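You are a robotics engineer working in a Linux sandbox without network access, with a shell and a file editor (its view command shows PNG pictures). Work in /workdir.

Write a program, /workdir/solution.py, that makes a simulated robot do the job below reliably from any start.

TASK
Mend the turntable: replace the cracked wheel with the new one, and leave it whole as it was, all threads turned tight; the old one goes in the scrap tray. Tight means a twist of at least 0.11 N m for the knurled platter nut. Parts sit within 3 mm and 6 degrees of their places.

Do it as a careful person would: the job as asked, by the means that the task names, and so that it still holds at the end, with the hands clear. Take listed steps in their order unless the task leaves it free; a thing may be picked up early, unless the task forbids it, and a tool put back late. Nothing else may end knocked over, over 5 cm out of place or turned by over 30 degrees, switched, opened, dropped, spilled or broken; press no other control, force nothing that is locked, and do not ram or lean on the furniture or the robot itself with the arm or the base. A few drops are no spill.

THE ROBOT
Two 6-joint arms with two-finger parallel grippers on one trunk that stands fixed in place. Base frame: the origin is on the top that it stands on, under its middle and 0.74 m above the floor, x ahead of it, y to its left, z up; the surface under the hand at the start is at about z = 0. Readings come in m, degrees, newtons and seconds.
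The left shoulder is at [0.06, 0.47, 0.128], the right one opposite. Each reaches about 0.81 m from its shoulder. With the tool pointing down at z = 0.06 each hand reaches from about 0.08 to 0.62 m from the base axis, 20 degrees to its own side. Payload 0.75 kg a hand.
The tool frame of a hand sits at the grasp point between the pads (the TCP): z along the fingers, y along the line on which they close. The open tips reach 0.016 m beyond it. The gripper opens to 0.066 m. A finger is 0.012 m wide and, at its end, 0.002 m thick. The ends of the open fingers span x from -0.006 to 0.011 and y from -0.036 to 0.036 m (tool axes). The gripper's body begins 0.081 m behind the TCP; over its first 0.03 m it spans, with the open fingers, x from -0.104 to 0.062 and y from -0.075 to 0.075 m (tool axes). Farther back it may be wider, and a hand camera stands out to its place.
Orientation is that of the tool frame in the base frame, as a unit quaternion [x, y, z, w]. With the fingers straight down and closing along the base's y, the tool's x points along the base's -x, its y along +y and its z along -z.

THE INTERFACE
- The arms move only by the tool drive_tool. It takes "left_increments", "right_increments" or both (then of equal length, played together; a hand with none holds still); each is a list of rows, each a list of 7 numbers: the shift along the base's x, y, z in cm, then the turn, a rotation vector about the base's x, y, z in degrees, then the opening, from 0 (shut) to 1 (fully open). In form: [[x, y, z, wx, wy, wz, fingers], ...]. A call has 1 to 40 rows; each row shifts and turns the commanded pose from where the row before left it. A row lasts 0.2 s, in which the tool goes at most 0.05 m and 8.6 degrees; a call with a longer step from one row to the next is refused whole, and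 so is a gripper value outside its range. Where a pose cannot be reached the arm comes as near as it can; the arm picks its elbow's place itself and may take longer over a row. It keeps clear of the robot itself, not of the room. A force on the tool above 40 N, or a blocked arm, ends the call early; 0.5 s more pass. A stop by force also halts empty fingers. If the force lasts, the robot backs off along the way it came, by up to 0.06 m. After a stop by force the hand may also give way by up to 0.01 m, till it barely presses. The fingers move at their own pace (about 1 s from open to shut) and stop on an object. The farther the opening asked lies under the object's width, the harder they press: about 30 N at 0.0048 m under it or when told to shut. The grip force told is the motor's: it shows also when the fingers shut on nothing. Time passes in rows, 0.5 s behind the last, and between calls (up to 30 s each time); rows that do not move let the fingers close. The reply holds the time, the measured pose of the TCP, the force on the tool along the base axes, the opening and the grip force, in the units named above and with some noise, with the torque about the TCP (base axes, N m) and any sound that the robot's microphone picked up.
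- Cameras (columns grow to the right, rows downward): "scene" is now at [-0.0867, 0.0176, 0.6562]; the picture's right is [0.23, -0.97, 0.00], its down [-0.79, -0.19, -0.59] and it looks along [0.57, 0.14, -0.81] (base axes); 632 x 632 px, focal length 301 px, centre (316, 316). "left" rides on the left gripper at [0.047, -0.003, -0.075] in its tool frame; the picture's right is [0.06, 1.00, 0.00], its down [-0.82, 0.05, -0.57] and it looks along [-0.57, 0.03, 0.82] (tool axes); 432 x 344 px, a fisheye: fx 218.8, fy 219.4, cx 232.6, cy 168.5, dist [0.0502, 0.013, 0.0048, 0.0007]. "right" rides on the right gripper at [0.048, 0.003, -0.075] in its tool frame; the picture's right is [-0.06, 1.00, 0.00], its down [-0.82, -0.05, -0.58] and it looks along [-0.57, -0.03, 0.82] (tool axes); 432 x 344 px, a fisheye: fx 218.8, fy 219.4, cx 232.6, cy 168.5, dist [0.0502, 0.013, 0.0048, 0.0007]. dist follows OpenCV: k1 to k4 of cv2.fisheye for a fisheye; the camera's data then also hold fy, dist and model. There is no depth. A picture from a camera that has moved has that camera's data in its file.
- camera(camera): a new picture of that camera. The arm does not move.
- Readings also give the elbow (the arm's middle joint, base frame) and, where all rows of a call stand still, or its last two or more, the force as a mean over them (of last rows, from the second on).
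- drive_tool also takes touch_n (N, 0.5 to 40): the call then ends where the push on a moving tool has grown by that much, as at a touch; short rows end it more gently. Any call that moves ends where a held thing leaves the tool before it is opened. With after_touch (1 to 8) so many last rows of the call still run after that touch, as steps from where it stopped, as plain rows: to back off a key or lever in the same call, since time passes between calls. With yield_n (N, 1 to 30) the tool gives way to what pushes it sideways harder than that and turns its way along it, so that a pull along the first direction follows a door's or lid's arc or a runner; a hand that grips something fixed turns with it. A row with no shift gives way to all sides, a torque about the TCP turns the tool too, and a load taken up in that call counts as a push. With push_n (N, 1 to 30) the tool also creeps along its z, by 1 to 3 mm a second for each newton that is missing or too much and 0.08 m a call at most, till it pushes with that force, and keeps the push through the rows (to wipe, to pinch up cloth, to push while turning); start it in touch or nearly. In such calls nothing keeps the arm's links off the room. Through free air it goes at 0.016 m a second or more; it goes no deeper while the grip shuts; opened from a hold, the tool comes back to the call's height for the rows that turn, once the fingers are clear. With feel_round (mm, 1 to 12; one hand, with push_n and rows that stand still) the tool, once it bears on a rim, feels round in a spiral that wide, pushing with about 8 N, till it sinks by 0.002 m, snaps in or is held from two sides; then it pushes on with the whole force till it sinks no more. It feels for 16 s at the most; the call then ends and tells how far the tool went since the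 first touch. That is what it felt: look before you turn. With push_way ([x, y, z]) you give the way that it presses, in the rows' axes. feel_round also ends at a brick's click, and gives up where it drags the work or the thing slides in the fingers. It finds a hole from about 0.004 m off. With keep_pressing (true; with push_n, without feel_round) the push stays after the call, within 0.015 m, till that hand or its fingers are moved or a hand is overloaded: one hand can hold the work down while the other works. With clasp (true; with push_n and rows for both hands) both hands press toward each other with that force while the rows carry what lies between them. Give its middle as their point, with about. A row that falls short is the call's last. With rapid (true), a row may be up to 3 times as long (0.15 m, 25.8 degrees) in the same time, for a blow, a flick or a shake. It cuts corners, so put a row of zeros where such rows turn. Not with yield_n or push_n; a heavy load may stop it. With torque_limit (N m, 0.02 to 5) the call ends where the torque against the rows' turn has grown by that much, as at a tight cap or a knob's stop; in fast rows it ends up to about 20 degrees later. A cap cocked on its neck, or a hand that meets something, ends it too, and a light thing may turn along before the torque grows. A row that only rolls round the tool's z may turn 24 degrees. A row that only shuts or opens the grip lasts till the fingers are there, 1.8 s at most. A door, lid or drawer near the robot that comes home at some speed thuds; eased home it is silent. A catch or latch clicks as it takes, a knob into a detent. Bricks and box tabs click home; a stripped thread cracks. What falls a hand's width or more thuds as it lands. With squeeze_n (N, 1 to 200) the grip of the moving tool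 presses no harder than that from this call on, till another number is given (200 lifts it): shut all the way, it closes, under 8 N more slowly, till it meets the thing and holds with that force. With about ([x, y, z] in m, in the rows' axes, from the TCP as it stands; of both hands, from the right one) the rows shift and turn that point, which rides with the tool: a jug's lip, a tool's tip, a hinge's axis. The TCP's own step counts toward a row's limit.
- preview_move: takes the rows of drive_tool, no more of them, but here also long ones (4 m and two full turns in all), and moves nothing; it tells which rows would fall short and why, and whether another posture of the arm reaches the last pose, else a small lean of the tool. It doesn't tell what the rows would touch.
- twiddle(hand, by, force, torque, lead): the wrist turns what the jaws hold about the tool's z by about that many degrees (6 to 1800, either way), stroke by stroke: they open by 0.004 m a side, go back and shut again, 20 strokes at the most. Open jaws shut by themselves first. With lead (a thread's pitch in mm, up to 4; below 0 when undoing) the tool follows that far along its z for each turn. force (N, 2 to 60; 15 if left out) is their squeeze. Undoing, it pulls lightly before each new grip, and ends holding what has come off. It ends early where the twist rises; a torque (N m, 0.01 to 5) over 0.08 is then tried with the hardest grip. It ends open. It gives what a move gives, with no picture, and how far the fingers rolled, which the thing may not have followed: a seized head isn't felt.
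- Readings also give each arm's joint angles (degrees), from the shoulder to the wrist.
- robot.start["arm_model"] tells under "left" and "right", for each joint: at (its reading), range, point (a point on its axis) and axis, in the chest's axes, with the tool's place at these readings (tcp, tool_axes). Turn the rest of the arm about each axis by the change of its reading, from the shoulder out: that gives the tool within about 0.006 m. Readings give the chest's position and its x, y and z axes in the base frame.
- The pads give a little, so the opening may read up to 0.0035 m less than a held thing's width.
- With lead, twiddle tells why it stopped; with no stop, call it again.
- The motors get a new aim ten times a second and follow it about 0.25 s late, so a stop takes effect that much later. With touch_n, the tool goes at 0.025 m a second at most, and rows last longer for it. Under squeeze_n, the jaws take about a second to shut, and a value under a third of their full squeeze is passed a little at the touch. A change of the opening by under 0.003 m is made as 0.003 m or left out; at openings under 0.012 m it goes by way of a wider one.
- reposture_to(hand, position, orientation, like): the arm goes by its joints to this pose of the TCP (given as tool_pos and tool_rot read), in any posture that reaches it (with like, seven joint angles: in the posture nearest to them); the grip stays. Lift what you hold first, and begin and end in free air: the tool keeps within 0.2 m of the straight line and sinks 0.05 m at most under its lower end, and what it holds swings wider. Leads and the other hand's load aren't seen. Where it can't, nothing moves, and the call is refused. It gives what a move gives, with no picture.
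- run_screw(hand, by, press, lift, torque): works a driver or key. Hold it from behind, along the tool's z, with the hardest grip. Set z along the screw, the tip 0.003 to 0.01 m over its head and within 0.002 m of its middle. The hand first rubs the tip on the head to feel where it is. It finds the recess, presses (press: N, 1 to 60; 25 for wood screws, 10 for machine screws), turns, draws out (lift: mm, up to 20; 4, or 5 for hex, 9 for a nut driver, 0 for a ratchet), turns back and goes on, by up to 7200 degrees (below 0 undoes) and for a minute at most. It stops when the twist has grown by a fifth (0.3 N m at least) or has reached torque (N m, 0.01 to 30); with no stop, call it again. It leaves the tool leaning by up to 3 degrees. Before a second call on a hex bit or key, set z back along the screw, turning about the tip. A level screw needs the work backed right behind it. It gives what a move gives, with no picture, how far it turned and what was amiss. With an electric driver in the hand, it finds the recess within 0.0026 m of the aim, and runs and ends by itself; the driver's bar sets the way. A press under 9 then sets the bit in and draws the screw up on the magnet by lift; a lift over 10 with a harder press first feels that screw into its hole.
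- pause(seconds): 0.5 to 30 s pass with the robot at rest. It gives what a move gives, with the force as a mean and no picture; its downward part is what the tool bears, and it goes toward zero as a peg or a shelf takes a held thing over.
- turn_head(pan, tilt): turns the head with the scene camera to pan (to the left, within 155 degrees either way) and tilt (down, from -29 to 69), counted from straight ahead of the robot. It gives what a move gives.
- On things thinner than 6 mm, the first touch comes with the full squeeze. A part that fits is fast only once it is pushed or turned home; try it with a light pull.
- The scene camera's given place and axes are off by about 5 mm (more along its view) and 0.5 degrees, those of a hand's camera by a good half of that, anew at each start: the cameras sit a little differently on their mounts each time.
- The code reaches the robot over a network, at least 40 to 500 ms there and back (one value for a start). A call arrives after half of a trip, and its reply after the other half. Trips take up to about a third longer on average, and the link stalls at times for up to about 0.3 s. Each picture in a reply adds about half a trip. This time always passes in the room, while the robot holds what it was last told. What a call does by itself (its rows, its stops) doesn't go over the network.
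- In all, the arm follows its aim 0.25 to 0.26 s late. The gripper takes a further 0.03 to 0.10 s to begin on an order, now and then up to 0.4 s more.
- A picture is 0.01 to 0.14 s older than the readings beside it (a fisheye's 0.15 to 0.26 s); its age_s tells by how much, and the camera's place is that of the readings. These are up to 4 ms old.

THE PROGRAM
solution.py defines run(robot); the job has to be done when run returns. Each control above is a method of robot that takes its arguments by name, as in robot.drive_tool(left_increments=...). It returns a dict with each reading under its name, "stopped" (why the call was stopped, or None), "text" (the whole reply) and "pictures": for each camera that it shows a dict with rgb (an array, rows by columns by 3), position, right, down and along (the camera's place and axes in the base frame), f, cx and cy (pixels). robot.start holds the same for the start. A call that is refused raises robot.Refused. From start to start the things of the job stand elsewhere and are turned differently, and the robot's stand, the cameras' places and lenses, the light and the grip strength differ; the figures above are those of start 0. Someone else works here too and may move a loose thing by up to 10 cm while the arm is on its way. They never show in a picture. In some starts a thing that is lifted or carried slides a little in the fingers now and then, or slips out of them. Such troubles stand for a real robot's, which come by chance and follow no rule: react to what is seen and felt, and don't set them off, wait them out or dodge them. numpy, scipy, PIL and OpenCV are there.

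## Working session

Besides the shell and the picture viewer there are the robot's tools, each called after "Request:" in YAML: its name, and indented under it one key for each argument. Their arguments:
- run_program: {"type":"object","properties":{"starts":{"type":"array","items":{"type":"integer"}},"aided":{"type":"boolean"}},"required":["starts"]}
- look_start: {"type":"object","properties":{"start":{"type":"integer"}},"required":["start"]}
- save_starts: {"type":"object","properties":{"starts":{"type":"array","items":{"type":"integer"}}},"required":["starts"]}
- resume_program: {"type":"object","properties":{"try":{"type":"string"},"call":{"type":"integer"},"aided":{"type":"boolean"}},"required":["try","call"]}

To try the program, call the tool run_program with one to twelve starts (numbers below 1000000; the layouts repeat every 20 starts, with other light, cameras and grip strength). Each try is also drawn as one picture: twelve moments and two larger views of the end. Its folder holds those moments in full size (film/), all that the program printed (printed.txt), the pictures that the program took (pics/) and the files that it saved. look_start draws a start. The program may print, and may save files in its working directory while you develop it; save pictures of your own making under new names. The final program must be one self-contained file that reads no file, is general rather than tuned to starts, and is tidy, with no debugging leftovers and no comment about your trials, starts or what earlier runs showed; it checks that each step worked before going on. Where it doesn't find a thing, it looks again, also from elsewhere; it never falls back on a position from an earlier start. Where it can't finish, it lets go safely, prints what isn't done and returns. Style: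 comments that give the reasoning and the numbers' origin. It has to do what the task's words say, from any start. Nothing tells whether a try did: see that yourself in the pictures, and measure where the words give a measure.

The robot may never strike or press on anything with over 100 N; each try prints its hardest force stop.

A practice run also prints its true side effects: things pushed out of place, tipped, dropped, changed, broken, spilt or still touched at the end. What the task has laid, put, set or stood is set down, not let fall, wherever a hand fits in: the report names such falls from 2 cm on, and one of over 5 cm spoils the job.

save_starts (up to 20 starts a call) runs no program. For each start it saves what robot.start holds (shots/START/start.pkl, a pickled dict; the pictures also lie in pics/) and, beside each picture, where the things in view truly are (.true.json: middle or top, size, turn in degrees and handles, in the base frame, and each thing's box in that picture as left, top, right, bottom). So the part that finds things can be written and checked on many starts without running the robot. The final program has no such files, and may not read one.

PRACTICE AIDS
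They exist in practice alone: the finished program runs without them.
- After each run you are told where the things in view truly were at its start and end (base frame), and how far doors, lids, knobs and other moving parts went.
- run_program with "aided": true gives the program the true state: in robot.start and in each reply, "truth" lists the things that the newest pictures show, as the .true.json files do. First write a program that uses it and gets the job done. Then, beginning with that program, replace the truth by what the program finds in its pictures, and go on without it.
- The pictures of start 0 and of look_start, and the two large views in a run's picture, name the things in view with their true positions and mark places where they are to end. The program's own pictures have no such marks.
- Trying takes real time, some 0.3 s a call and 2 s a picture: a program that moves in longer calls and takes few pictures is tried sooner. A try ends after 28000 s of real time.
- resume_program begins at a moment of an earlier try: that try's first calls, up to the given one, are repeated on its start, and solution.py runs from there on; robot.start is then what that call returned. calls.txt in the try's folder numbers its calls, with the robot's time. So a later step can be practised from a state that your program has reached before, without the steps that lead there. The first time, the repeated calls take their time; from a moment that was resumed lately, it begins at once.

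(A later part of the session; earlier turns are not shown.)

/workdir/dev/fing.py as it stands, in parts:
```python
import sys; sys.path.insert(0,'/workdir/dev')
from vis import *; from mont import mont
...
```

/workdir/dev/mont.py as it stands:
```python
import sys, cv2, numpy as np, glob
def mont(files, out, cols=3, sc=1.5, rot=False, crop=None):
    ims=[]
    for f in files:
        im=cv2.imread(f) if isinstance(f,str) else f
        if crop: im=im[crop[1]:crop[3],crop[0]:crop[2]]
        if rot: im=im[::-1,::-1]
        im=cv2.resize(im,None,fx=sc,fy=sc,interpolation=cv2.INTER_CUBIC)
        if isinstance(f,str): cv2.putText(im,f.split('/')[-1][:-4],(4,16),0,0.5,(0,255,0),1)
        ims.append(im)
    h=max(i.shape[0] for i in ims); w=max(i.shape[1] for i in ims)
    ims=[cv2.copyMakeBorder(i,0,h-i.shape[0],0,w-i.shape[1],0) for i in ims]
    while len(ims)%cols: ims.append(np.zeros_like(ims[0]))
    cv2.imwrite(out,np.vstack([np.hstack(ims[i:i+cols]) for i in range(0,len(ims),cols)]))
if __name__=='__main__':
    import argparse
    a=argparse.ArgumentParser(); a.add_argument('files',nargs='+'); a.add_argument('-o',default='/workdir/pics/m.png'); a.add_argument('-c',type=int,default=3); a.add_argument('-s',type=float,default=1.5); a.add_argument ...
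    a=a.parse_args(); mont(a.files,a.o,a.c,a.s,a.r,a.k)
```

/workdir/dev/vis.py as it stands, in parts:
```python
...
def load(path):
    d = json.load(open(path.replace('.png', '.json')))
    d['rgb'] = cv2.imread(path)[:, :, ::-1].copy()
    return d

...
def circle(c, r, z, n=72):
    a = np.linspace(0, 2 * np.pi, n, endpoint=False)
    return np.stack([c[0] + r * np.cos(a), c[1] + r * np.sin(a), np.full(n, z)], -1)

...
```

View /workdir/pics/m.png

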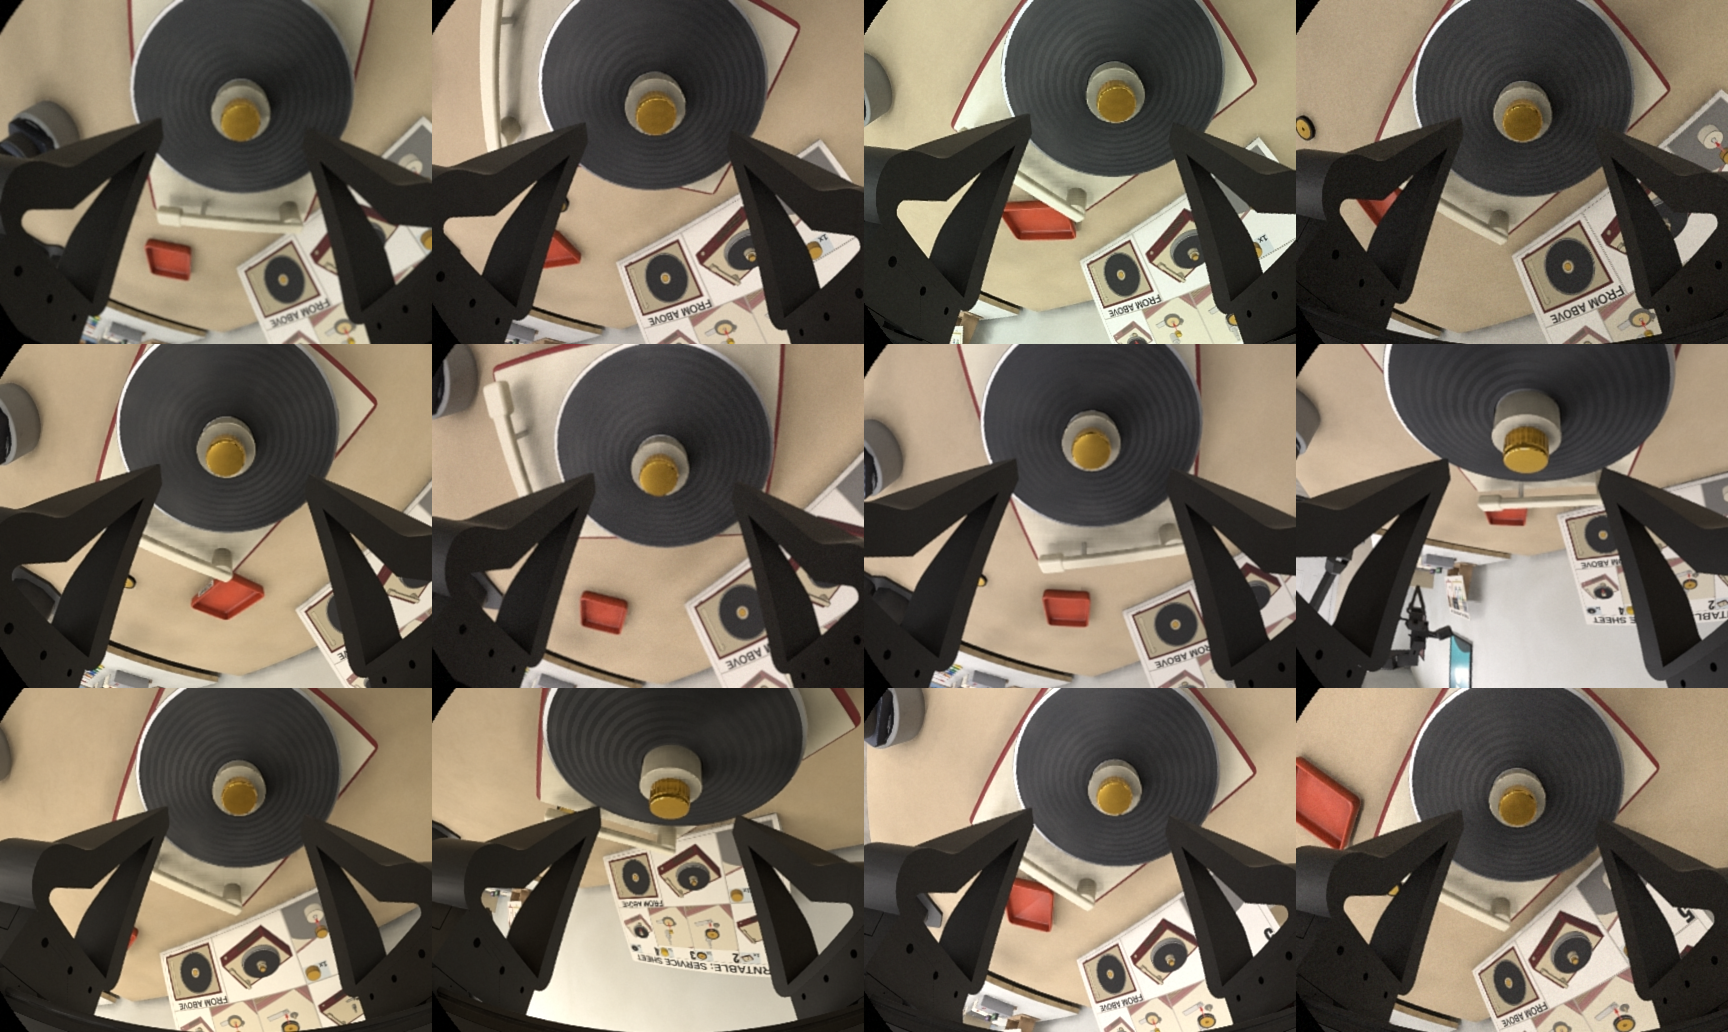

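```bash
mkdir -p /workdir/src && cd /workdir && cat > /tmp/a.py <<'E'
import sys; sys.path.insert(0,'dev')
import pickle, glob, numpy as np, cv2
from vis import *
np.set_printoptions(precision=2,suppress=True,linewidth=200)
F=pickle.load(open('dev/fing.pkl','rb')); print(F['S'])
for h in('left','right'):
    print(h,np.round(Rot.from_matrix(F['NOM'][h][0]).as_quat(),5).tolist(),(F['NOM'][h][1]*1000).round(2).tolist())
    X=np.array([v for k,v in F['X'].items() if k[1]==h]); print(np.degrees(X[:,:3]).mean(0),X[:,3:].mean(0)*1000,np.degrees(X[:,:3]).std(0),X[:,3:].std(0)*1000)
def tab(rgb):
    c=rgb.reshape(-1,3).astype(float)+1; r=c[:,0]/c[:,1]; b=c[:,2]/c[:,1]
    m=(c[:,1]>90)&(r>1.03)&(r<1.35)&(b>0.6)&(b<0.92)&(c[:,0]/c[:,2]>1.25)
    return np.median(c[m],0),m.mean()
for i in range(20):
    s=pickle.load(open(f'shots/{i}/start.pkl','rb')); o=[]
    for k in('scene','left','right'):
        c,f=tab(s['pictures'][k]['rgb']); o+= [c[1],c[0]/c[1],c[2]/c[1],f]
    print(i,np.array(o), np.round(s['left_tool_pos'],2),np.round(s['right_tool_pos'],2),s['head pan, tilt'])
print({k:v for k,v in s['pictures']['left'].items() if k!='rgb'})
E
python3 /tmp/a.py
```

```text
[[ -2.05   0.49  11.  ]
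 [-21.83   5.98 -43.  ]
 [  0.5   -0.02  16.  ]
 [  7.    -0.01  16.  ]
 [ 10.35   3.73  12.  ]
 [ 17.26  19.02 -23.  ]]
left [-0.21921, -0.20655, 0.65371, 0.69423] [48.3, -2.94, -75.12]
[-0.22  0.04 -0.09] [-0.68 -0.17  0.48] [0.16 0.16 0.18] [1.75 1.51 2.56]
right [-0.20675, -0.21947, 0.69402, 0.65378] [47.63, 3.54, -75.7]
[ 0.04 -0.04  0.21] [ 0.68 -0.39 -0.32] [0.18 0.16 0.17] [1.9  1.59 2.4 ]
0 [146.     1.11   0.75   0.41 142.     1.11   0.77   0.42 198.     1.18   0.75   0.57] [0.33 0.31 0.25] [ 0.4  -0.47  0.2 ] [13.6, 53.9]
1 [163.     1.09   0.82   0.27 178.     1.11   0.79   0.35 180.     1.1    0.82   0.4 ] [0.27 0.32 0.36] [ 0.4  -0.47  0.2 ] [21.3, 68.8]
2 [168.     1.05   0.82   0.41 175.     1.07   0.79   0.36 182.     1.12   0.79   0.38] [0.37 0.43 0.29] [ 0.39 -0.47  0.2 ] [19.4, 53.5]
3 [142.     1.13   0.79   0.25 152.     1.12   0.8    0.39 164.     1.2    0.77   0.56] [0.3  0.18 0.25] [ 0.34 -0.1   0.25] [12.3, 51.8]
4 [132.     1.08   0.85   0.02 119.     1.17   0.8    0.   161.     1.11   0.87   0.35] [0.3  0.34 0.35] [ 0.4  -0.47  0.2 ] [16.5, 59.8]
5 [118.     1.13   0.76   0.   156.     1.13   0.79   0.42 157.     1.12   0.8    0.41] [0.28 0.21 0.29] [ 0.29 -0.04  0.24] [0.8, 52.6]
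6 [176.     1.1    0.81   0.26 161.     1.16   0.78   0.44 172.     1.16   0.8    0.41] [0.31 0.18 0.25] [ 0.28 -0.09  0.28] [-7.1, 57.1]
7 [172.     1.06   0.82   0.39 207.     1.14   0.8    0.35 168.     1.11   0.82   0.34] [0.26 0.39 0.35] [ 0.4  -0.47  0.2 ] [20.2, 56.0]
8 [175.     1.1    0.87   0.15 150.     1.15   0.82   0.35 170.     1.1    0.86   0.11] [0.33 0.11 0.25] [ 0.32 -0.16  0.25] [1.6, 53.7]
9 [137.     1.06   0.83   0.06 154.     1.05   0.82   0.05 186.     1.08   0.85   0.34] [0.31 0.4  0.31] [ 0.39 -0.47  0.2 ] [11.8, 49.1]
10 [174.     1.14   0.82   0.27 181.     1.15   0.81   0.41 182.     1.14   0.82   0.47] [0.39 0.35 0.25] [ 0.29 -0.01  0.25] [6.5, 48.7]
11 [190.     1.12   0.81   0.24 157.     1.11   0.83   0.37 169.     1.11   0.82   0.39] [0.38 0.27 0.25] [ 0.28 -0.08  0.27] [4.2, 60.8]
12 [144.     1.05   0.83   0.02 185.     1.18   0.8    0.41 186.     1.1    0.84   0.39] [0.3  0.39 0.29] [ 0.4  -0.47  0.2 ] [17.7, 57.2]
13 [147.     1.08   0.84   0.18 150.     1.14   0.81   0.4  147.     1.07   0.84   0.08] [0.41 0.43 0.28] [ 0.29 -0.03  0.25] [1.2, 59.0]
14 [164.     1.13   0.8    0.24 141.     1.17   0.79   0.44 155.     1.17   0.79   0.48] [0.33 0.32 0.27] [ 0.29 -0.01  0.25] [18.6, 67.1]
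15 [163.     1.12   0.8    0.29 154.     1.1    0.81   0.4  198.     1.11   0.81   0.34] [0.34 0.4  0.27] [ 0.4  -0.47  0.2 ] [26.1, 54.7]
16 [150.     1.14   0.78   0.38 152.     1.09   0.78   0.27 151.     1.15   0.79   0.39] [0.34 0.1  0.25] [ 0.34 -0.23  0.25] [-0.7, 64.0]
17 [164.     1.17   0.79   0.37 184.     1.15   0.79   0.37 183.     1.14   0.81   0.43] [0.34 0.37 0.32] [ 0.4  -0.47  0.2 ] [17.6, 56.1]
18 [159.     1.13   0.77   0.35 155.     1.17   0.75   0.49 164.     1.18   0.75   0.51] [0.28 0.21 0.32] [ 0.4  -0.47  0.2 ] [4.0, 63.9]
19 [172.     1.12   0.79   0.3  185.     1.17   0.79   0.41 162.     1.14   0.81   0.39] [0.29 0.3  0.35] [ 0.29 -0.01  0.24] [13.1, 52.8]
{'position': array([0.24, 0.3 , 0.42]), 'right': array([-0.06,  1.  ,  0.01]), 'down': array([0.82, 0.04, 0.57]), 'along': array([ 0.57,  0.04, -0.82]), 'f': 218.8, 'cx': 232.6, 'cy': 168.5, 'fy': 219.4, 'dist': array([0.05, 0.01, 0.  , 0.  ]), 'model': 'fisheye', 'age_s': 0.24}
```

```bash
cd /workdir && python3 dev/mont.py shots/{4,5,9,12,13,16,18,1}/pics/000_scene.png -c 4 -s 0.72
```

```text
(no output)
```

View /workdir/pics/m.png

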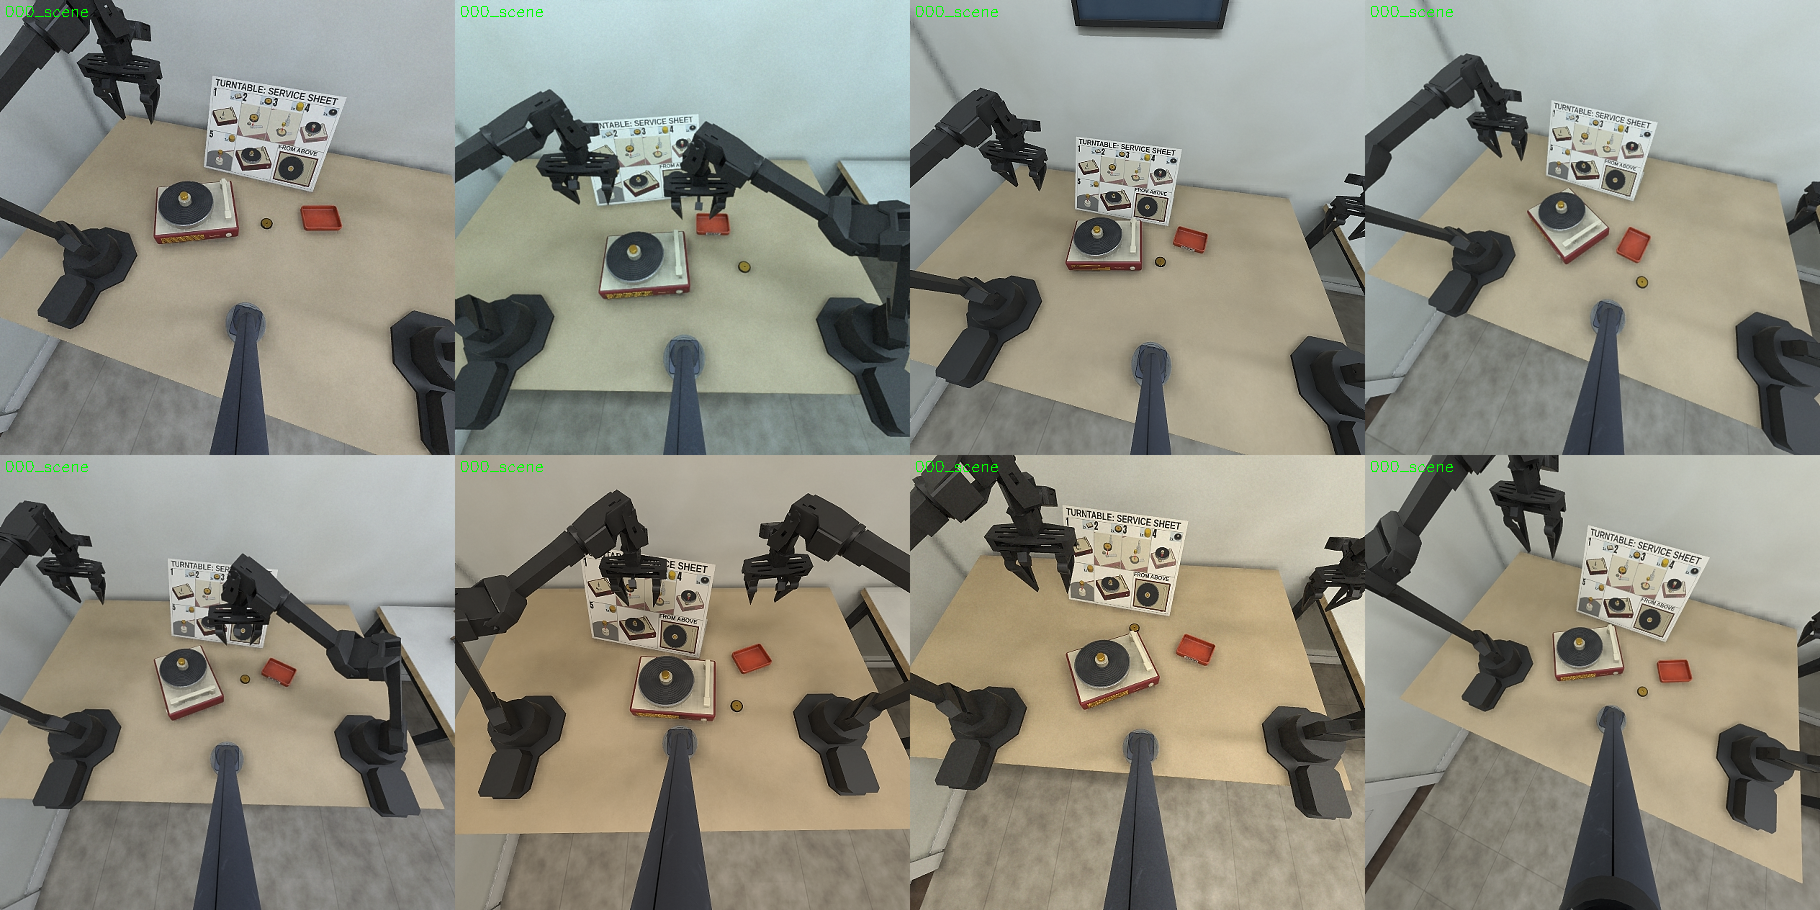

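```bash
cd /workdir && cat > src/a_head.py <<'E'
"""Mend the turntable: change its cracked drive wheel for the new one.

The service sheet stacks the parts as wheel, yellow cap, platter, knurled nut. The left hand takes
them off and puts them back. The right hand holds the case down while the cap is pulled, and passes
the wheels to and from the places that the left cannot reach.

The arms' readings are off by millimetres and degrees, so each grasp and fit is aimed by the hand's
own camera: outlines of known size are fitted to the edges in the picture.

Lengths are in metres, angles in degrees, and a pose is a 4 x 4 matrix.
"""
from collections import namedtuple

import cv2
import numpy as np
from scipy import ndimage
from scipy.spatial.transform import Rotation

MM = 0.001
UP = np.array([0.0, 0.0, 1.0])


class Trouble(Exception):
    """A step did not work out."""


# ---------------------------------------------------------------------------------------- geometry

def norm(v):
    return np.linalg.norm(v, axis=-1)


def unit(v):
    return v / (norm(v)[..., None] + 1e-12)


def wrap(angle):
    return (angle + 180) % 360 - 180


def heading(v):
    return np.degrees(np.arctan2(v[1], v[0]))


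def toward(angle):
    return np.array([np.cos(np.radians(angle)), np.sin(np.radians(angle)), 0.0])


def at_height(point, z):
    return np.array([point[0], point[1], z])


def turn(vector):
    return Rotation.from_rotvec(vector, degrees=True).as_matrix()


def turn_vector(matrix):
    return Rotation.from_matrix(matrix).as_rotvec(degrees=True)


def pose(position=(0, 0, 0), axes=np.eye(3)):
    matrix = np.eye(4)
    matrix[:3, :3], matrix[:3, 3] = axes, position
    return matrix


def inverse(matrix):
    return np.linalg.inv(matrix)


def place(matrix, points):
    """Points of a frame, in the frame that its pose is given in."""
    return np.asarray(points) @ matrix[:3, :3].T + matrix[:3, 3]


def pointing(yaw, pitch=0.0):
    """Tool axes with the fingers down, then swung out by pitch toward the heading yaw."""
    return turn(yaw * UP) @ turn([0, 180 - pitch, 0])

E
cat > src/b_vision.py <<'E'

# ------------------------------------------------------------------------------ pictures and edges

# Each camera's gains are set so that the bare table has this colour. The colour tests below hold
# for pictures balanced in that way.
TABLE_COLOUR = np.array([190.0, 167.0, 132.0])


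def ratios(colour):
    """Green as the brightness, red over green, blue over green."""
    green = colour[..., 1] + 1.0
    return green, colour[..., 0] / green, colour[..., 2] / green


def is_red(colour):
    _, red, _ = ratios(colour)
    return (red > 1.4) & (colour[..., 0] > 45)


def is_pale(colour):
    green, red, blue = ratios(colour)
    return (green > 80) & (red < 1.25) & (blue > 0.66)


def is_table(colour):
    green, red, blue = ratios(colour)
    return (green > 105) & (green < 215) & (abs(red - 1.135) < 0.065) & (abs(blue - 0.785) < 0.065)


def is_dark(colour):
    return colour.max(-1) < 70


def is_mat(colour):
    green, red, blue = ratios(colour)
    return (green > 22) & (green < 105) & (red < 1.2) & (blue > 0.8)


def is_gold(colour):
    """Brass, or the cap's yellow."""
    green, red, blue = ratios(colour)
    return (green > 40) & (blue < 0.58) & (red > 0.95) & (red < 1.7)


def is_brown(colour):
    green, red, blue = ratios(colour)
    return (green > 25) & (green < 115) & (red > 1.22) & (red < 1.9) & (blue > 0.58)


def is_grey(colour):
    green, red, blue = ratios(colour)
    return (green > 65) & (red < 1.12) & (blue > 0.87)


def is_not(test):
    return lambda colour: ~test(colour)


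def is_any(colour):
    return np.ones(colour.shape[:-1], bool)


class Picture:
    """A colour-balanced picture, with its lens and the pose of its camera."""

    def __init__(self, data, gains=1.0):
        self.rgb = (data["rgb"] * gains).astype(np.float32)
        self.focal = np.array([data["f"], data.get("fy", data["f"])])
        self.centre = np.array([data["cx"], data["cy"]])
        self.fisheye = data.get("dist")
        axes = np.array([data["right"], data["down"], data["along"]], float).T
        self.camera = pose(data["position"], Rotation.from_matrix(axes).as_matrix())
        self.clear = np.ones(self.rgb.shape[:2], np.float32)  # 0 where the fingers cover the view

    def bulge(self, angle):
        return 1 + sum(k * angle ** (2 * i + 2) for i, k in enumerate(self.fisheye))

    def pixels(self, points, camera):
        """Where points show to a camera whose pose is given in the points' frame."""
        seen = (points - camera[:3, 3]) @ camera[:3, :3]
        if self.fisheye is None:
            return seen[..., :2] / np.maximum(seen[..., 2:], MM) * self.focal + self.centre
        angle = np.minimum(np.arctan2(norm(seen[..., :2]), seen[..., 2]), 1.6)
        return unit(seen[..., :2]) * (angle * self.bulge(angle))[..., None] * self.focal + self.centre

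    def sample(self, pixels, image=None):
        image = self.rgb if image is None else image
        return cv2.remap(image, pixels.astype(np.float32), None, cv2.INTER_LINEAR)

    def from_above(self, points):
        """The colours at a grid of points of the base frame, and which of them are in view."""
        pixels = self.pixels(points, self.camera)
        return self.sample(pixels), self.sample(pixels, self.clear) > 0.99


def grid(low, high, z, step):
    x, y = np.meshgrid(np.arange(low[0], high[0], step), np.arange(low[1], high[1], step), indexing="ij")
    return np.stack([x, y, np.full_like(x, z)], -1)


def colour_gains(picture):
    """Gains that balance a picture in which most of the work area's bright part is bare table."""
    colours, seen = picture.from_above(grid((0.1, -0.55), (0.55, 0.6), 0.0, 0.005))
    colours = colours[seen]
    bright = colours[:, 1] > 0.6 * np.percentile(colours[:, 1], 80)
    return TABLE_COLOUR / np.median(colours[bright], axis=0)


# Points on an edge, with the edge's direction, the way out of the thing, and tests for the colours
# just inside and just outside.
Outline = namedtuple("Outline", "points along outward inside outside")


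def line(start, end, outward, count, inside, outside):
    points = np.linspace(start, end, count)
    along = np.tile(unit(points[-1] - points[0]), (count, 1))
    return Outline(points, along, np.tile(outward, (count, 1)), inside, outside)


def rim(centre, radius, inside, outside, eye=None, foot=None):
    """A level circle; or, with eye and foot, the outline of a cylinder that reaches down to foot.

    A cylinder shows its top's edge on the far side and its foot's edge on the near side.
    """
    angles = np.linspace(0, 2 * np.pi, int(np.clip(radius / 0.3 / MM, 36, 120)), endpoint=False)
    outward = np.stack([np.cos(angles), np.sin(angles), 0 * angles], -1)
    points = np.asarray(centre) + radius * outward
    if foot is not None:
        points[np.sum(outward * (eye - points), axis=1) > 0, 2] = foot
    return Outline(points, np.cross(UP, outward), outward, inside, outside)


def find_edges(picture, camera, outline, reach):
    """Search up to reach pixels across an outline for the sharpest change between its colours.

    Returns the points that were found, their pixels, the edge's normals there, and how many points
    were in view.
    """
    expected = picture.pixels(outline.points, camera)
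    along = unit(picture.pixels(outline.points + 0.1 * MM * outline.along, camera) - expected)
    normal = along[:, ::-1] * [1, -1]
    outward = picture.pixels(outline.points + 0.1 * MM * outline.outward, camera) - expected
    normal *= np.sign(np.sum(normal * outward, axis=1))[:, None]

    # Half-pixel steps; the colours are judged 2 pixels to either side, clear of the edge's blur.
    side = 4
    steps = np.arange(-2 * reach - side, 2 * reach + side + 1) / 2
    across = expected[:, None] + steps[None, :, None] * normal[:, None]
    colours = np.mean([picture.sample(across + k * along[:, None]) for k in (-1, 0, 1)], axis=0)
    clear = picture.sample(across, picture.clear) > 0.99
    slope = norm(ndimage.gaussian_filter1d(colours, 1.4, axis=1, order=1))
    before, here, after = (slope[:, side + k:len(steps) - side + k] for k in (-1, 0, 1))
    score = here * ((here >= before) & (here >= after) & clear[:, :-2 * side] & clear[:, 2 * side:]
                    & outline.inside(colours[:, :-2 * side]) & outline.outside(colours[:, 2 * side:]))
    best = np.arange(len(expected)), score.argmax(axis=1)
    peak = 0.5 * (before - after)[best] / np.minimum((before - 2 * here + after)[best], -1e-6)
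    pixels = expected + (steps[best[1] + side] + peak / 2)[:, None] * normal
    found = score[best] > 4  # grain stays under 2 grey levels a step
    return outline.points[found], pixels[found], normal[found], int(clear[:, len(steps) // 2].sum())


# The camera's pose in the thing's frame; how many points lie on edges; their share of those in view.
Fit = namedtuple("Fit", "camera points share")


def fit_outlines(views, camera, spread, reaches, pivot=(0, 0, 0)):
    """Shift and turn a thing until its outlines lie on the edges in one or more pictures.

    views: pairs of a picture and a function that gives the outlines for the eye's position.
    camera: the first guess of the camera's pose in the thing's frame.
    spread: how far off that guess may be, in shifts along and turns about the axes at the pivot.
    reaches: the narrowing widths of the search, in pixels.
    """
    spread = np.asarray(spread, float)

    def moved(x):
        axes = turn(x[3:] * spread[3:])
        return pose(pivot - axes @ pivot + x[:3] * spread[:3], axes) @ camera

    def misses(x):
        guess = moved(x)
        return np.concatenate([np.sum((picture.pixels(points, guess) - pixels) * normals, axis=1)
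                               for picture, points, pixels, normals in edges])

    x = np.zeros(6)
    for reach in reaches:
        edges, in_view, guess = [], 0, moved(x)
        for picture, outlines in views:
            *found, counts = zip(*(find_edges(picture, guess, o, reach) for o in outlines(guess[:3, 3])))
            edges.append((picture, *map(np.concatenate, found)))
            in_view += sum(counts)
        for scale in (reach / 2, reach / 4, reach / 6):
            miss = misses(x)
            slopes = np.stack([(misses(x + step) - miss) / 1e-3 for step in 1e-3 * np.eye(6)], -1)
            # Cauchy weights drop stray edges. Neighbours err alike, so each counts as if good to 0.6 px.
            weighted = slopes.T / (max(scale, 0.6) ** 2 * (1 + (miss / scale) ** 2))
            x = x - np.linalg.solve(weighted @ slopes + np.eye(6), weighted @ miss + x)
    good = int(np.sum(abs(misses(x)) < 0.8))
    return Fit(moved(x), good, good / max(in_view, 1))

E
cat > dev/load.py <<'E'
import sys, glob, pickle, json
sys.path.insert(0,'/workdir/dev')
exec(''.join(open(f).read() for f in sorted(glob.glob('/workdir/src/[a-y]_*.py'))))
from mont import mont
np.set_printoptions(precision=2,suppress=True,linewidth=200)
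def drawo(pic,cam,outs,sc=2,reach=None,im=None):
    if im is None: im=cv2.resize(np.clip(pic.rgb[:,:,::-1],0,255).astype(np.uint8),None,fx=sc,fy=sc,interpolation=cv2.INTER_CUBIC)
    for o in outs:
        for u in (pic.pixels(o.points,cam)+.5)*sc-.5:
            if np.abs(u).max()<5000: cv2.circle(im,(int(round(u[0])),int(round(u[1]))),1,(255,0,255),-1)
        if reach:
            for u in (find_edges(pic,cam,o,reach)[1]+.5)*sc-.5: cv2.circle(im,(int(round(u[0])),int(round(u[1]))),1,(0,255,0),-1)
    return im
def loadpic(path):
    d=json.load(open(path.replace('.png','.json'))); d['rgb']=cv2.imread(path)[:,:,::-1].copy(); return d
E
cat > /tmp/a.py <<'E'
exec(open('/workdir/dev/load.py').read())
F=pickle.load(open('dev/fing.pkl','rb'))
S=F['S']/1000
def finger_outlines(w):
    out=[]
    for s in (1,-1):
        f=lambda p:(p+[0,w/2,0])*[1,s,1]
        out+=[line(f(S[0]),f(S[1]),np.array([0,-s,0.]),30,is_dark,is_not(is_dark)),line(f(S[2]),f(S[3]),UP,5,is_dark,is_not(is_dark)),line(f(S[4]),f(S[5]),np.array([1.,0,0]),20,is_dark,is_not(is_dark))]
    return out
import time
ims=[]
for f in sorted(glob.glob('runs/006_*/log.pkl')):
    L=pickle.load(open(f,'rb'))['log']; st=int(f.split('start')[1].split('/')[0])
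    for h in('left','right'):
        E=[e for e in L if e['tag']=='fing' and e['side']==h]
        g=colour_gains(Picture(E[0]['pic']))
        views=[(Picture(e['pic'],g),lambda eye,w=e['r'][h+'_grip_width']:finger_outlines(w)) for e in E]
        c0=pose(F['NOM'][h][1],F['NOM'][h][0]); t=time.time()
        fit=fit_outlines(views,c0,[.003]*3+[.3]*3,(25,14,8,4,2,2),c0[:3,3])
        x=F['X'][st,h]
        print(st,h,g,[e['r'][h+'_grip_width'] for e in E],turn_vector(fit.camera[:3,:3]@c0[:3,:3].T),(fit.camera-c0)[:3,3]*1000,np.degrees(x[:3]),x[3:]*1000,fit.points,round(fit.share,2),round(time.time()-t,2))
        if st==2: ims+=[drawo(v[0],fit.camera,v[1](0),reach=2) for v in views[::2]]
    G=[colour_gains(Picture(e['pic']))[1] for e in L if e['pic'] is not None and e['side']=='left']; print(np.array(G))
mont(ims,'pics/m.png',2,1)
E
python3 /tmp/a.py
```

```text
1 left [1.06 1.03 1.03] [0.066, 0.046, 0.026] [-0.07  0.03 -0.45] [-1.48 -0.55  1.82] [-0.08  0.04 -0.48] [-1.49 -0.59  1.83] 302 0.92 0.06
1 right [0.98 0.95 0.93] [0.066, 0.046, 0.026] [-0.08 -0.19  0.36] [ 3.02 -2.94  0.87] [-0.07 -0.2   0.37] [ 3.03 -2.92  0.9 ] 330 1.0 0.05
[0.98 1.02 1.09 0.96 1.01 0.92 1.01 0.93 1.   0.95 1.03 1.05 1.1 ]
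13 left [1.04 1.04 1.01] [0.0659, 0.046, 0.026] [-0.35  0.24 -0.15] [-0.15  2.79  2.41] [-0.36  0.25 -0.16] [-0.16  2.76  2.4 ] 328 0.99 0.06
13 right [1.13 1.05 0.96] [0.0659, 0.046, 0.026] [0.12 0.05 0.22] [-1.09 -1.37  1.36] [0.14 0.05 0.27] [-1.1  -1.3   1.38] 310 0.94 0.06
[1.03 0.97 1.02 0.96 1.04 0.97 0.97 0.96 1.02 0.98 1.04 1.16 1.01]
2 left [1.   0.94 0.93] [0.066, 0.0459, 0.026] [-0.44 -0.17 -0.12] [-2.51 -2.55 -0.87] [-0.43 -0.17 -0.09] [-2.51 -2.5  -0.87] 323 0.98 0.06
2 right [0.94 0.93 0.94] [0.066, 0.0459, 0.026] [ 0.2  -0.13  0.24] [-1.11 -0.46 -2.68] [ 0.19 -0.12  0.24] [-1.12 -0.46 -2.68] 303 0.92 0.06
[0.87 0.86 0.9  0.9  0.8  0.81 0.86 0.81 0.84 0.84 0.94 0.96 0.95]
3 left [1.12 1.11 1.1 ] [0.0661, 0.0459, 0.026] [-0.41  0.05 -0.19] [ 0.38 -1.1  -4.33] [-0.44  0.04 -0.22] [ 0.38 -1.17 -4.32] 303 0.92 0.06
3 right [0.97 1.03 1.07] [0.0661, 0.0459, 0.026] [-0.21 -0.06  0.41] [-1.13 -0.7   4.09] [-0.2  -0.08  0.42] [-1.13 -0.68  4.13] 315 0.95 0.06
[0.98 1.07 1.25 0.96 1.02 1.14 1.23 1.02 0.95 1.05 1.11 1.05 1.08]
5 left [1.07 1.07 1.08] [0.066, 0.046, 0.026] [-0.09  0.12 -0.49] [-1.74 -0.81  4.45] [-0.11  0.13 -0.5 ] [-1.75 -0.85  4.45] 313 0.95 0.06
5 right [1.03 1.02 1.02] [0.066, 0.046, 0.026] [ 0.1  -0.29  0.02] [ 4.43  1.03 -2.17] [ 0.11 -0.33  0.04] [ 4.48  1.06 -2.12] 328 0.99 0.06
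[0.92 0.94 1.   0.89 0.96 0.93 1.03 0.85 0.94 0.91 1.07 0.98 0.96]
8 left [1.05 1.07 1.03] [0.066, 0.046, 0.026] [-0.18  0.28 -0.07] [ 3.25 -0.11  1.85] [-0.19  0.3  -0.07] [ 3.23 -0.13  1.84] 308 0.93 0.06
8 right [0.94 0.9  0.81] [0.066, 0.046, 0.026] [ 0.42 -0.07  0.36] [ 1.43 -1.01 -4.07] [ 0.4  -0.01  0.33] [ 1.38 -1.06 -4.12] 327 0.99 0.05
[0.97 0.99 1.05 1.02 0.94 0.96 0.98 0.98 1.03 1.01 1.07 0.98 0.96]
```

View /workdir/pics/m.png

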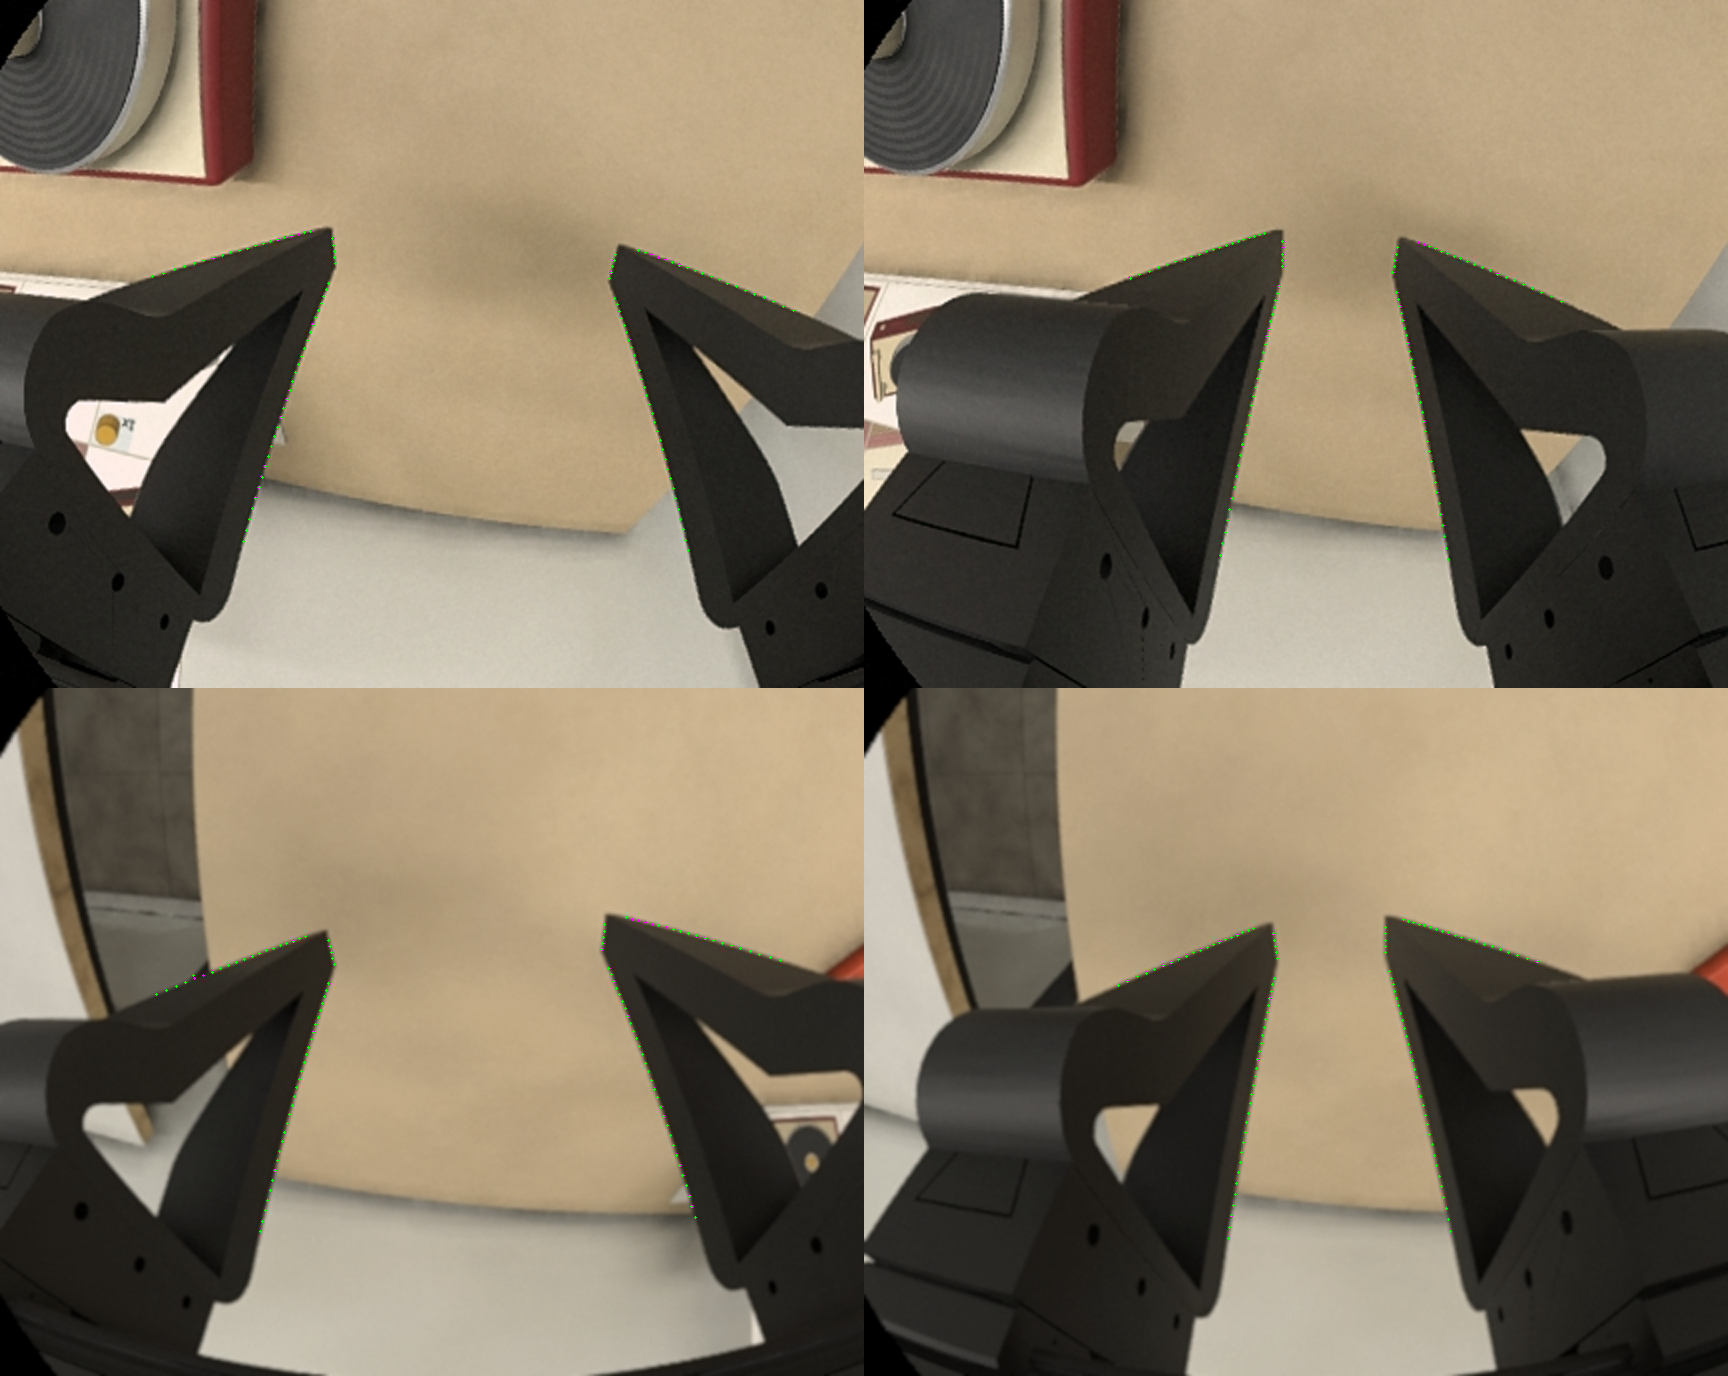

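```bash
cd /workdir && cat > dev/ba2.py <<'E'
exec(open('/workdir/dev/load.py').read())
from scipy.optimize import least_squares
F=pickle.load(open('dev/fing.pkl','rb')); S=F['S']/1000
def finger_outlines(w):
    out=[]
    for s in (1,-1):
        f=lambda p:(p+[0,w/2,0])*[1,s,1]
        out+=[line(f(S[0]),f(S[1]),np.array([0,-s,0.]),30,is_dark,is_not(is_dark)),line(f(S[2]),f(S[3]),UP,5,is_dark,is_not(is_dark)),line(f(S[4]),f(S[5]),np.array([1.,0,0]),20,is_dark,is_not(is_dark))]
    return out
def cover(pic,mount,w):
    for s in(1,-1):
        P=np.array([[-30,8,-60],[-22,6,-43],[-1,0,16],[10,0,16],[10,2,16],[17.3,19,-23],[26,24,-28],[28,60,-40],[0,90,-70]])/1000
        P=(P+[0,w/2,0])*[1,s,1]; P=np.concatenate([np.linspace(a,b,6) for a,b in zip(P,np.roll(P,-1,0))])
        u=np.round(pic.pixels(P,mount)).astype(np.int32); cv2.fillPoly(pic.clear,[u],0); cv2.polylines(pic.clear,[u],True,0,3)
M=dict(a=.122,b=.092,zd=.0592,px=-.026,py=0,rm=.0815,zm=.0887,rh=.019,zh=.105,rn=.012,zn=.120,zb=.106)
def outs(M,eye):
    a,b,z=M['a'],M['b'],M['zd']; o=[]
    for s in(1,-1):
        o+=[line([-.11,s*b,z],[.11,s*b,z],np.array([0,s,0.]),45,is_pale,is_red),line([s*a,-.08,z],[s*a,.08,z],np.array([s,0,0.]),33,is_pale,is_red)]
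    c=lambda z:np.array([M['px'],M['py'],z])
    return o+[rim(c(M['zm']),M['rm'],is_mat,is_pale),rim(c(M['zh']),M['rh'],is_pale,is_mat,eye,M['zm']),rim(c(M['zn']),M['rn'],is_gold,is_not(is_gold),eye,M['zb'])]
V=[]
for f in sorted(glob.glob('runs/00[67]_*/log.pkl')):
    D=pickle.load(open(f,'rb')); L=D['log']; st=int(f.split('start')[1].split('/')[0]); h='left'
    T=D.get('T') or {t['name']:t for t in json.load(open(f'shots/{st%20}/pics/000_scene.true.json'))['things']}
    case=pose(at_height(T['turntable case']['centre'],0),turn(T['turntable case']['yaw']*UP))
    E=[e for e in L if e['pic'] is not None and e['side']==h]
    Ef=[e for e in E if e['tag']=='fing']; g=colour_gains(Picture(Ef[0]['pic']))
    c0=pose(F['NOM'][h][1],F['NOM'][h][0])
    mount=fit_outlines([(Picture(e['pic'],g),lambda eye,w=e['r'][h+'_grip_width']:finger_outlines(w)) for e in (Ef if len(Ef)>1 else E)],c0,[.003]*3+[.3]*3,(25,14,8,4,2,2),c0[:3,3]).camera
    for e in E:
        if e['tag']=='fing': continue
        p=Picture(e['pic'],g); cover(p,mount,e['r'][h+'_grip_width'])
        tool=pose(e['r'][h+'_tool_pos'],Rotation.from_quat(e['r'][h+'_tool_rot']).as_matrix())
        cam=inverse(case)@tool@mount
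        fit=fit_outlines([(p,lambda eye:outs(M,eye))],cam,[.01]*3+[3]*3,(32,20,12,7,4,2),cam[:3,3])
        V.append(dict(st=st,p=p,cam=fit.camera,fit=fit,tool=tool,mount=mount,case=case,q=e['r']['left_joint angles'],tag=e['tag'],rep=inverse(tool)@p.camera))
print([(v['fit'].points,round(v['fit'].share,2)) for v in V])
FREE=['b','zd','px','py','rm','zm','rh','zh','rn','zb']
for it in range(3):
    A=np.zeros((len(FREE),)*2); B=np.zeros(len(FREE))
    for v in V:
        p=v['p']; cam=v['cam']=fit_outlines([(p,lambda eye:outs(M,eye))],v['cam'],[.01]*3+[3]*3,(2,2),v['cam'][:3,3]).camera
        O=outs(M,cam[:3,3]); ed=[find_edges(p,cam,o,2) for o in O]
        idx=[[int(np.argmin(norm(o.points-q))) for q in e[0]] for o,e in zip(O,ed)]
        def res(z):
            m=dict(M); m.update({k:M[k]+d for k,d in zip(FREE,z)}); c=pose(z[-6:-3],turn(z[-3:]*300))@cam
            return np.concatenate([np.sum((p.pixels(o.points[i],c)-e[1])*e[2],1) for o,i,e in zip(outs(m,cam[:3,3]),idx,ed)])
        n=len(FREE)+6; r=res(np.zeros(n)); J=np.stack([(res(d)-r)/1e-7 for d in np.eye(n)*1e-7],-1); J[abs(J)>1e5]=0
        w=1/(1+(r/.4)**2); H=J.T@(J*w[:,None]); gg=J.T@(r*w); k=len(FREE); K=H[:k,k:]@np.linalg.inv(H[k:,k:])
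        A+=H[:k,:k]-K@H[k:,:k]; B+=gg[:k]-K@gg[k:]
    d=-np.linalg.solve(A,B)
    for k,x in zip(FREE,d): M[k]+=x
    print({k:round(float(x)*1000,2) for k,x in M.items()})
pickle.dump([{k:x for k,x in v.items() if k not in('p','fit')} for v in V],open('dev/ba2.pkl','wb'))
ims=[]
for i in(1,12,64,76):
    im=drawo(V[i]['p'],V[i]['cam'],outs(M,V[i]['cam'][:3,3]),reach=2); im[cv2.resize(V[i]['p'].clear,None,fx=2,fy=2)<.5,0]=120; ims.append(im)
mont(ims,'pics/m.png',2,1)
E
python3 dev/ba2.py
```

```text
[(175, 0.59), (150, 0.54), (138, 0.52), (151, 0.55), (125, 0.48), (144, 0.52), (122, 0.47), (179, 0.66), (141, 0.45), (129, 0.52), (178, 0.6), (140, 0.52), (146, 0.56), (138, 0.52), (170, 0.6), (142, 0.53), (128, 0.61), (160, 0.62), (136, 0.45), (152, 0.6), (203, 0.67), (165, 0.59), (171, 0.6), (163, 0.58), (184, 0.67), (168, 0.6), (137, 0.56), (153, 0.6), (167, 0.57), (171, 0.66), (210, 0.66), (180, 0.63), (150, 0.56), (179, 0.62), (186, 0.65), (159, 0.56), (151, 0.59), (167, 0.63), (143, 0.52), (181, 0.69), (205, 0.66), (156, 0.55), (146, 0.54), (167, 0.59), (181, 0.64), (171, 0.61), (148, 0.59), (165, 0.62), (149, 0.51), (177, 0.67), (209, 0.64), (168, 0.56), (144, 0.55), (164, 0.54), (165, 0.57), (158, 0.54), (160, 0.56), (167, 0.58), (151, 0.52), (155, 0.6), (196, 0.64), (154, 0.56), (150, 0.57), (146, 0.54), (132, 0.46), (136, 0.46), (156, 0.57), (155, 0.58), (156, 0.56), (164, 0.55), (162, 0.57), (146, 0.54), (223, 0.68), (182, 0.63), (159, 0.6), (188, 0.65), (141, 0.48), (127, 0.46), (180, 0.62), (173, 0.6), (176, 0.58), (186, 0.62), (175, 0.58), (173, 0.6), (233, 0.71), (185, 0.63), (177, 0.63), (182, 0.62), (155, 0.51), (150, 0.55), (187, 0.63), (182, 0.63), (173, 0.58), (174, 0.66), (175, 0.62), (176, 0.6), (240, 0.71), (175, 0.6), (143, 0.54), (190, 0.65), (143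, 0.5), (133, 0.5), (190, 0.64), (172, 0.59), (187, 0.62), (166, 0.57), (183, 0.61), (173, 0.6)]
{'a': 122.0, 'b': 91.9, 'zd': 58.64, 'px': -26.12, 'py': 0.32, 'rm': 81.5, 'zm': 87.63, 'rh': 19.04, 'zh': 105.15, 'rn': 11.66, 'zn': 120.0, 'zb': 106.32}
{'a': 122.0, 'b': 91.8, 'zd': 58.49, 'px': -26.21, 'py': 0.43, 'rm': 81.5, 'zm': 87.09, 'rh': 19.02, 'zh': 105.27, 'rn': 11.5, 'zn': 120.0, 'zb': 106.4}
{'a': 122.0, 'b': 91.7, 'zd': 58.48, 'px': -26.29, 'py': 0.46, 'rm': 81.49, 'zm': 86.77, 'rh': 18.99, 'zh': 105.31, 'rn': 11.4, 'zn': 120.0, 'zb': 106.37}
```

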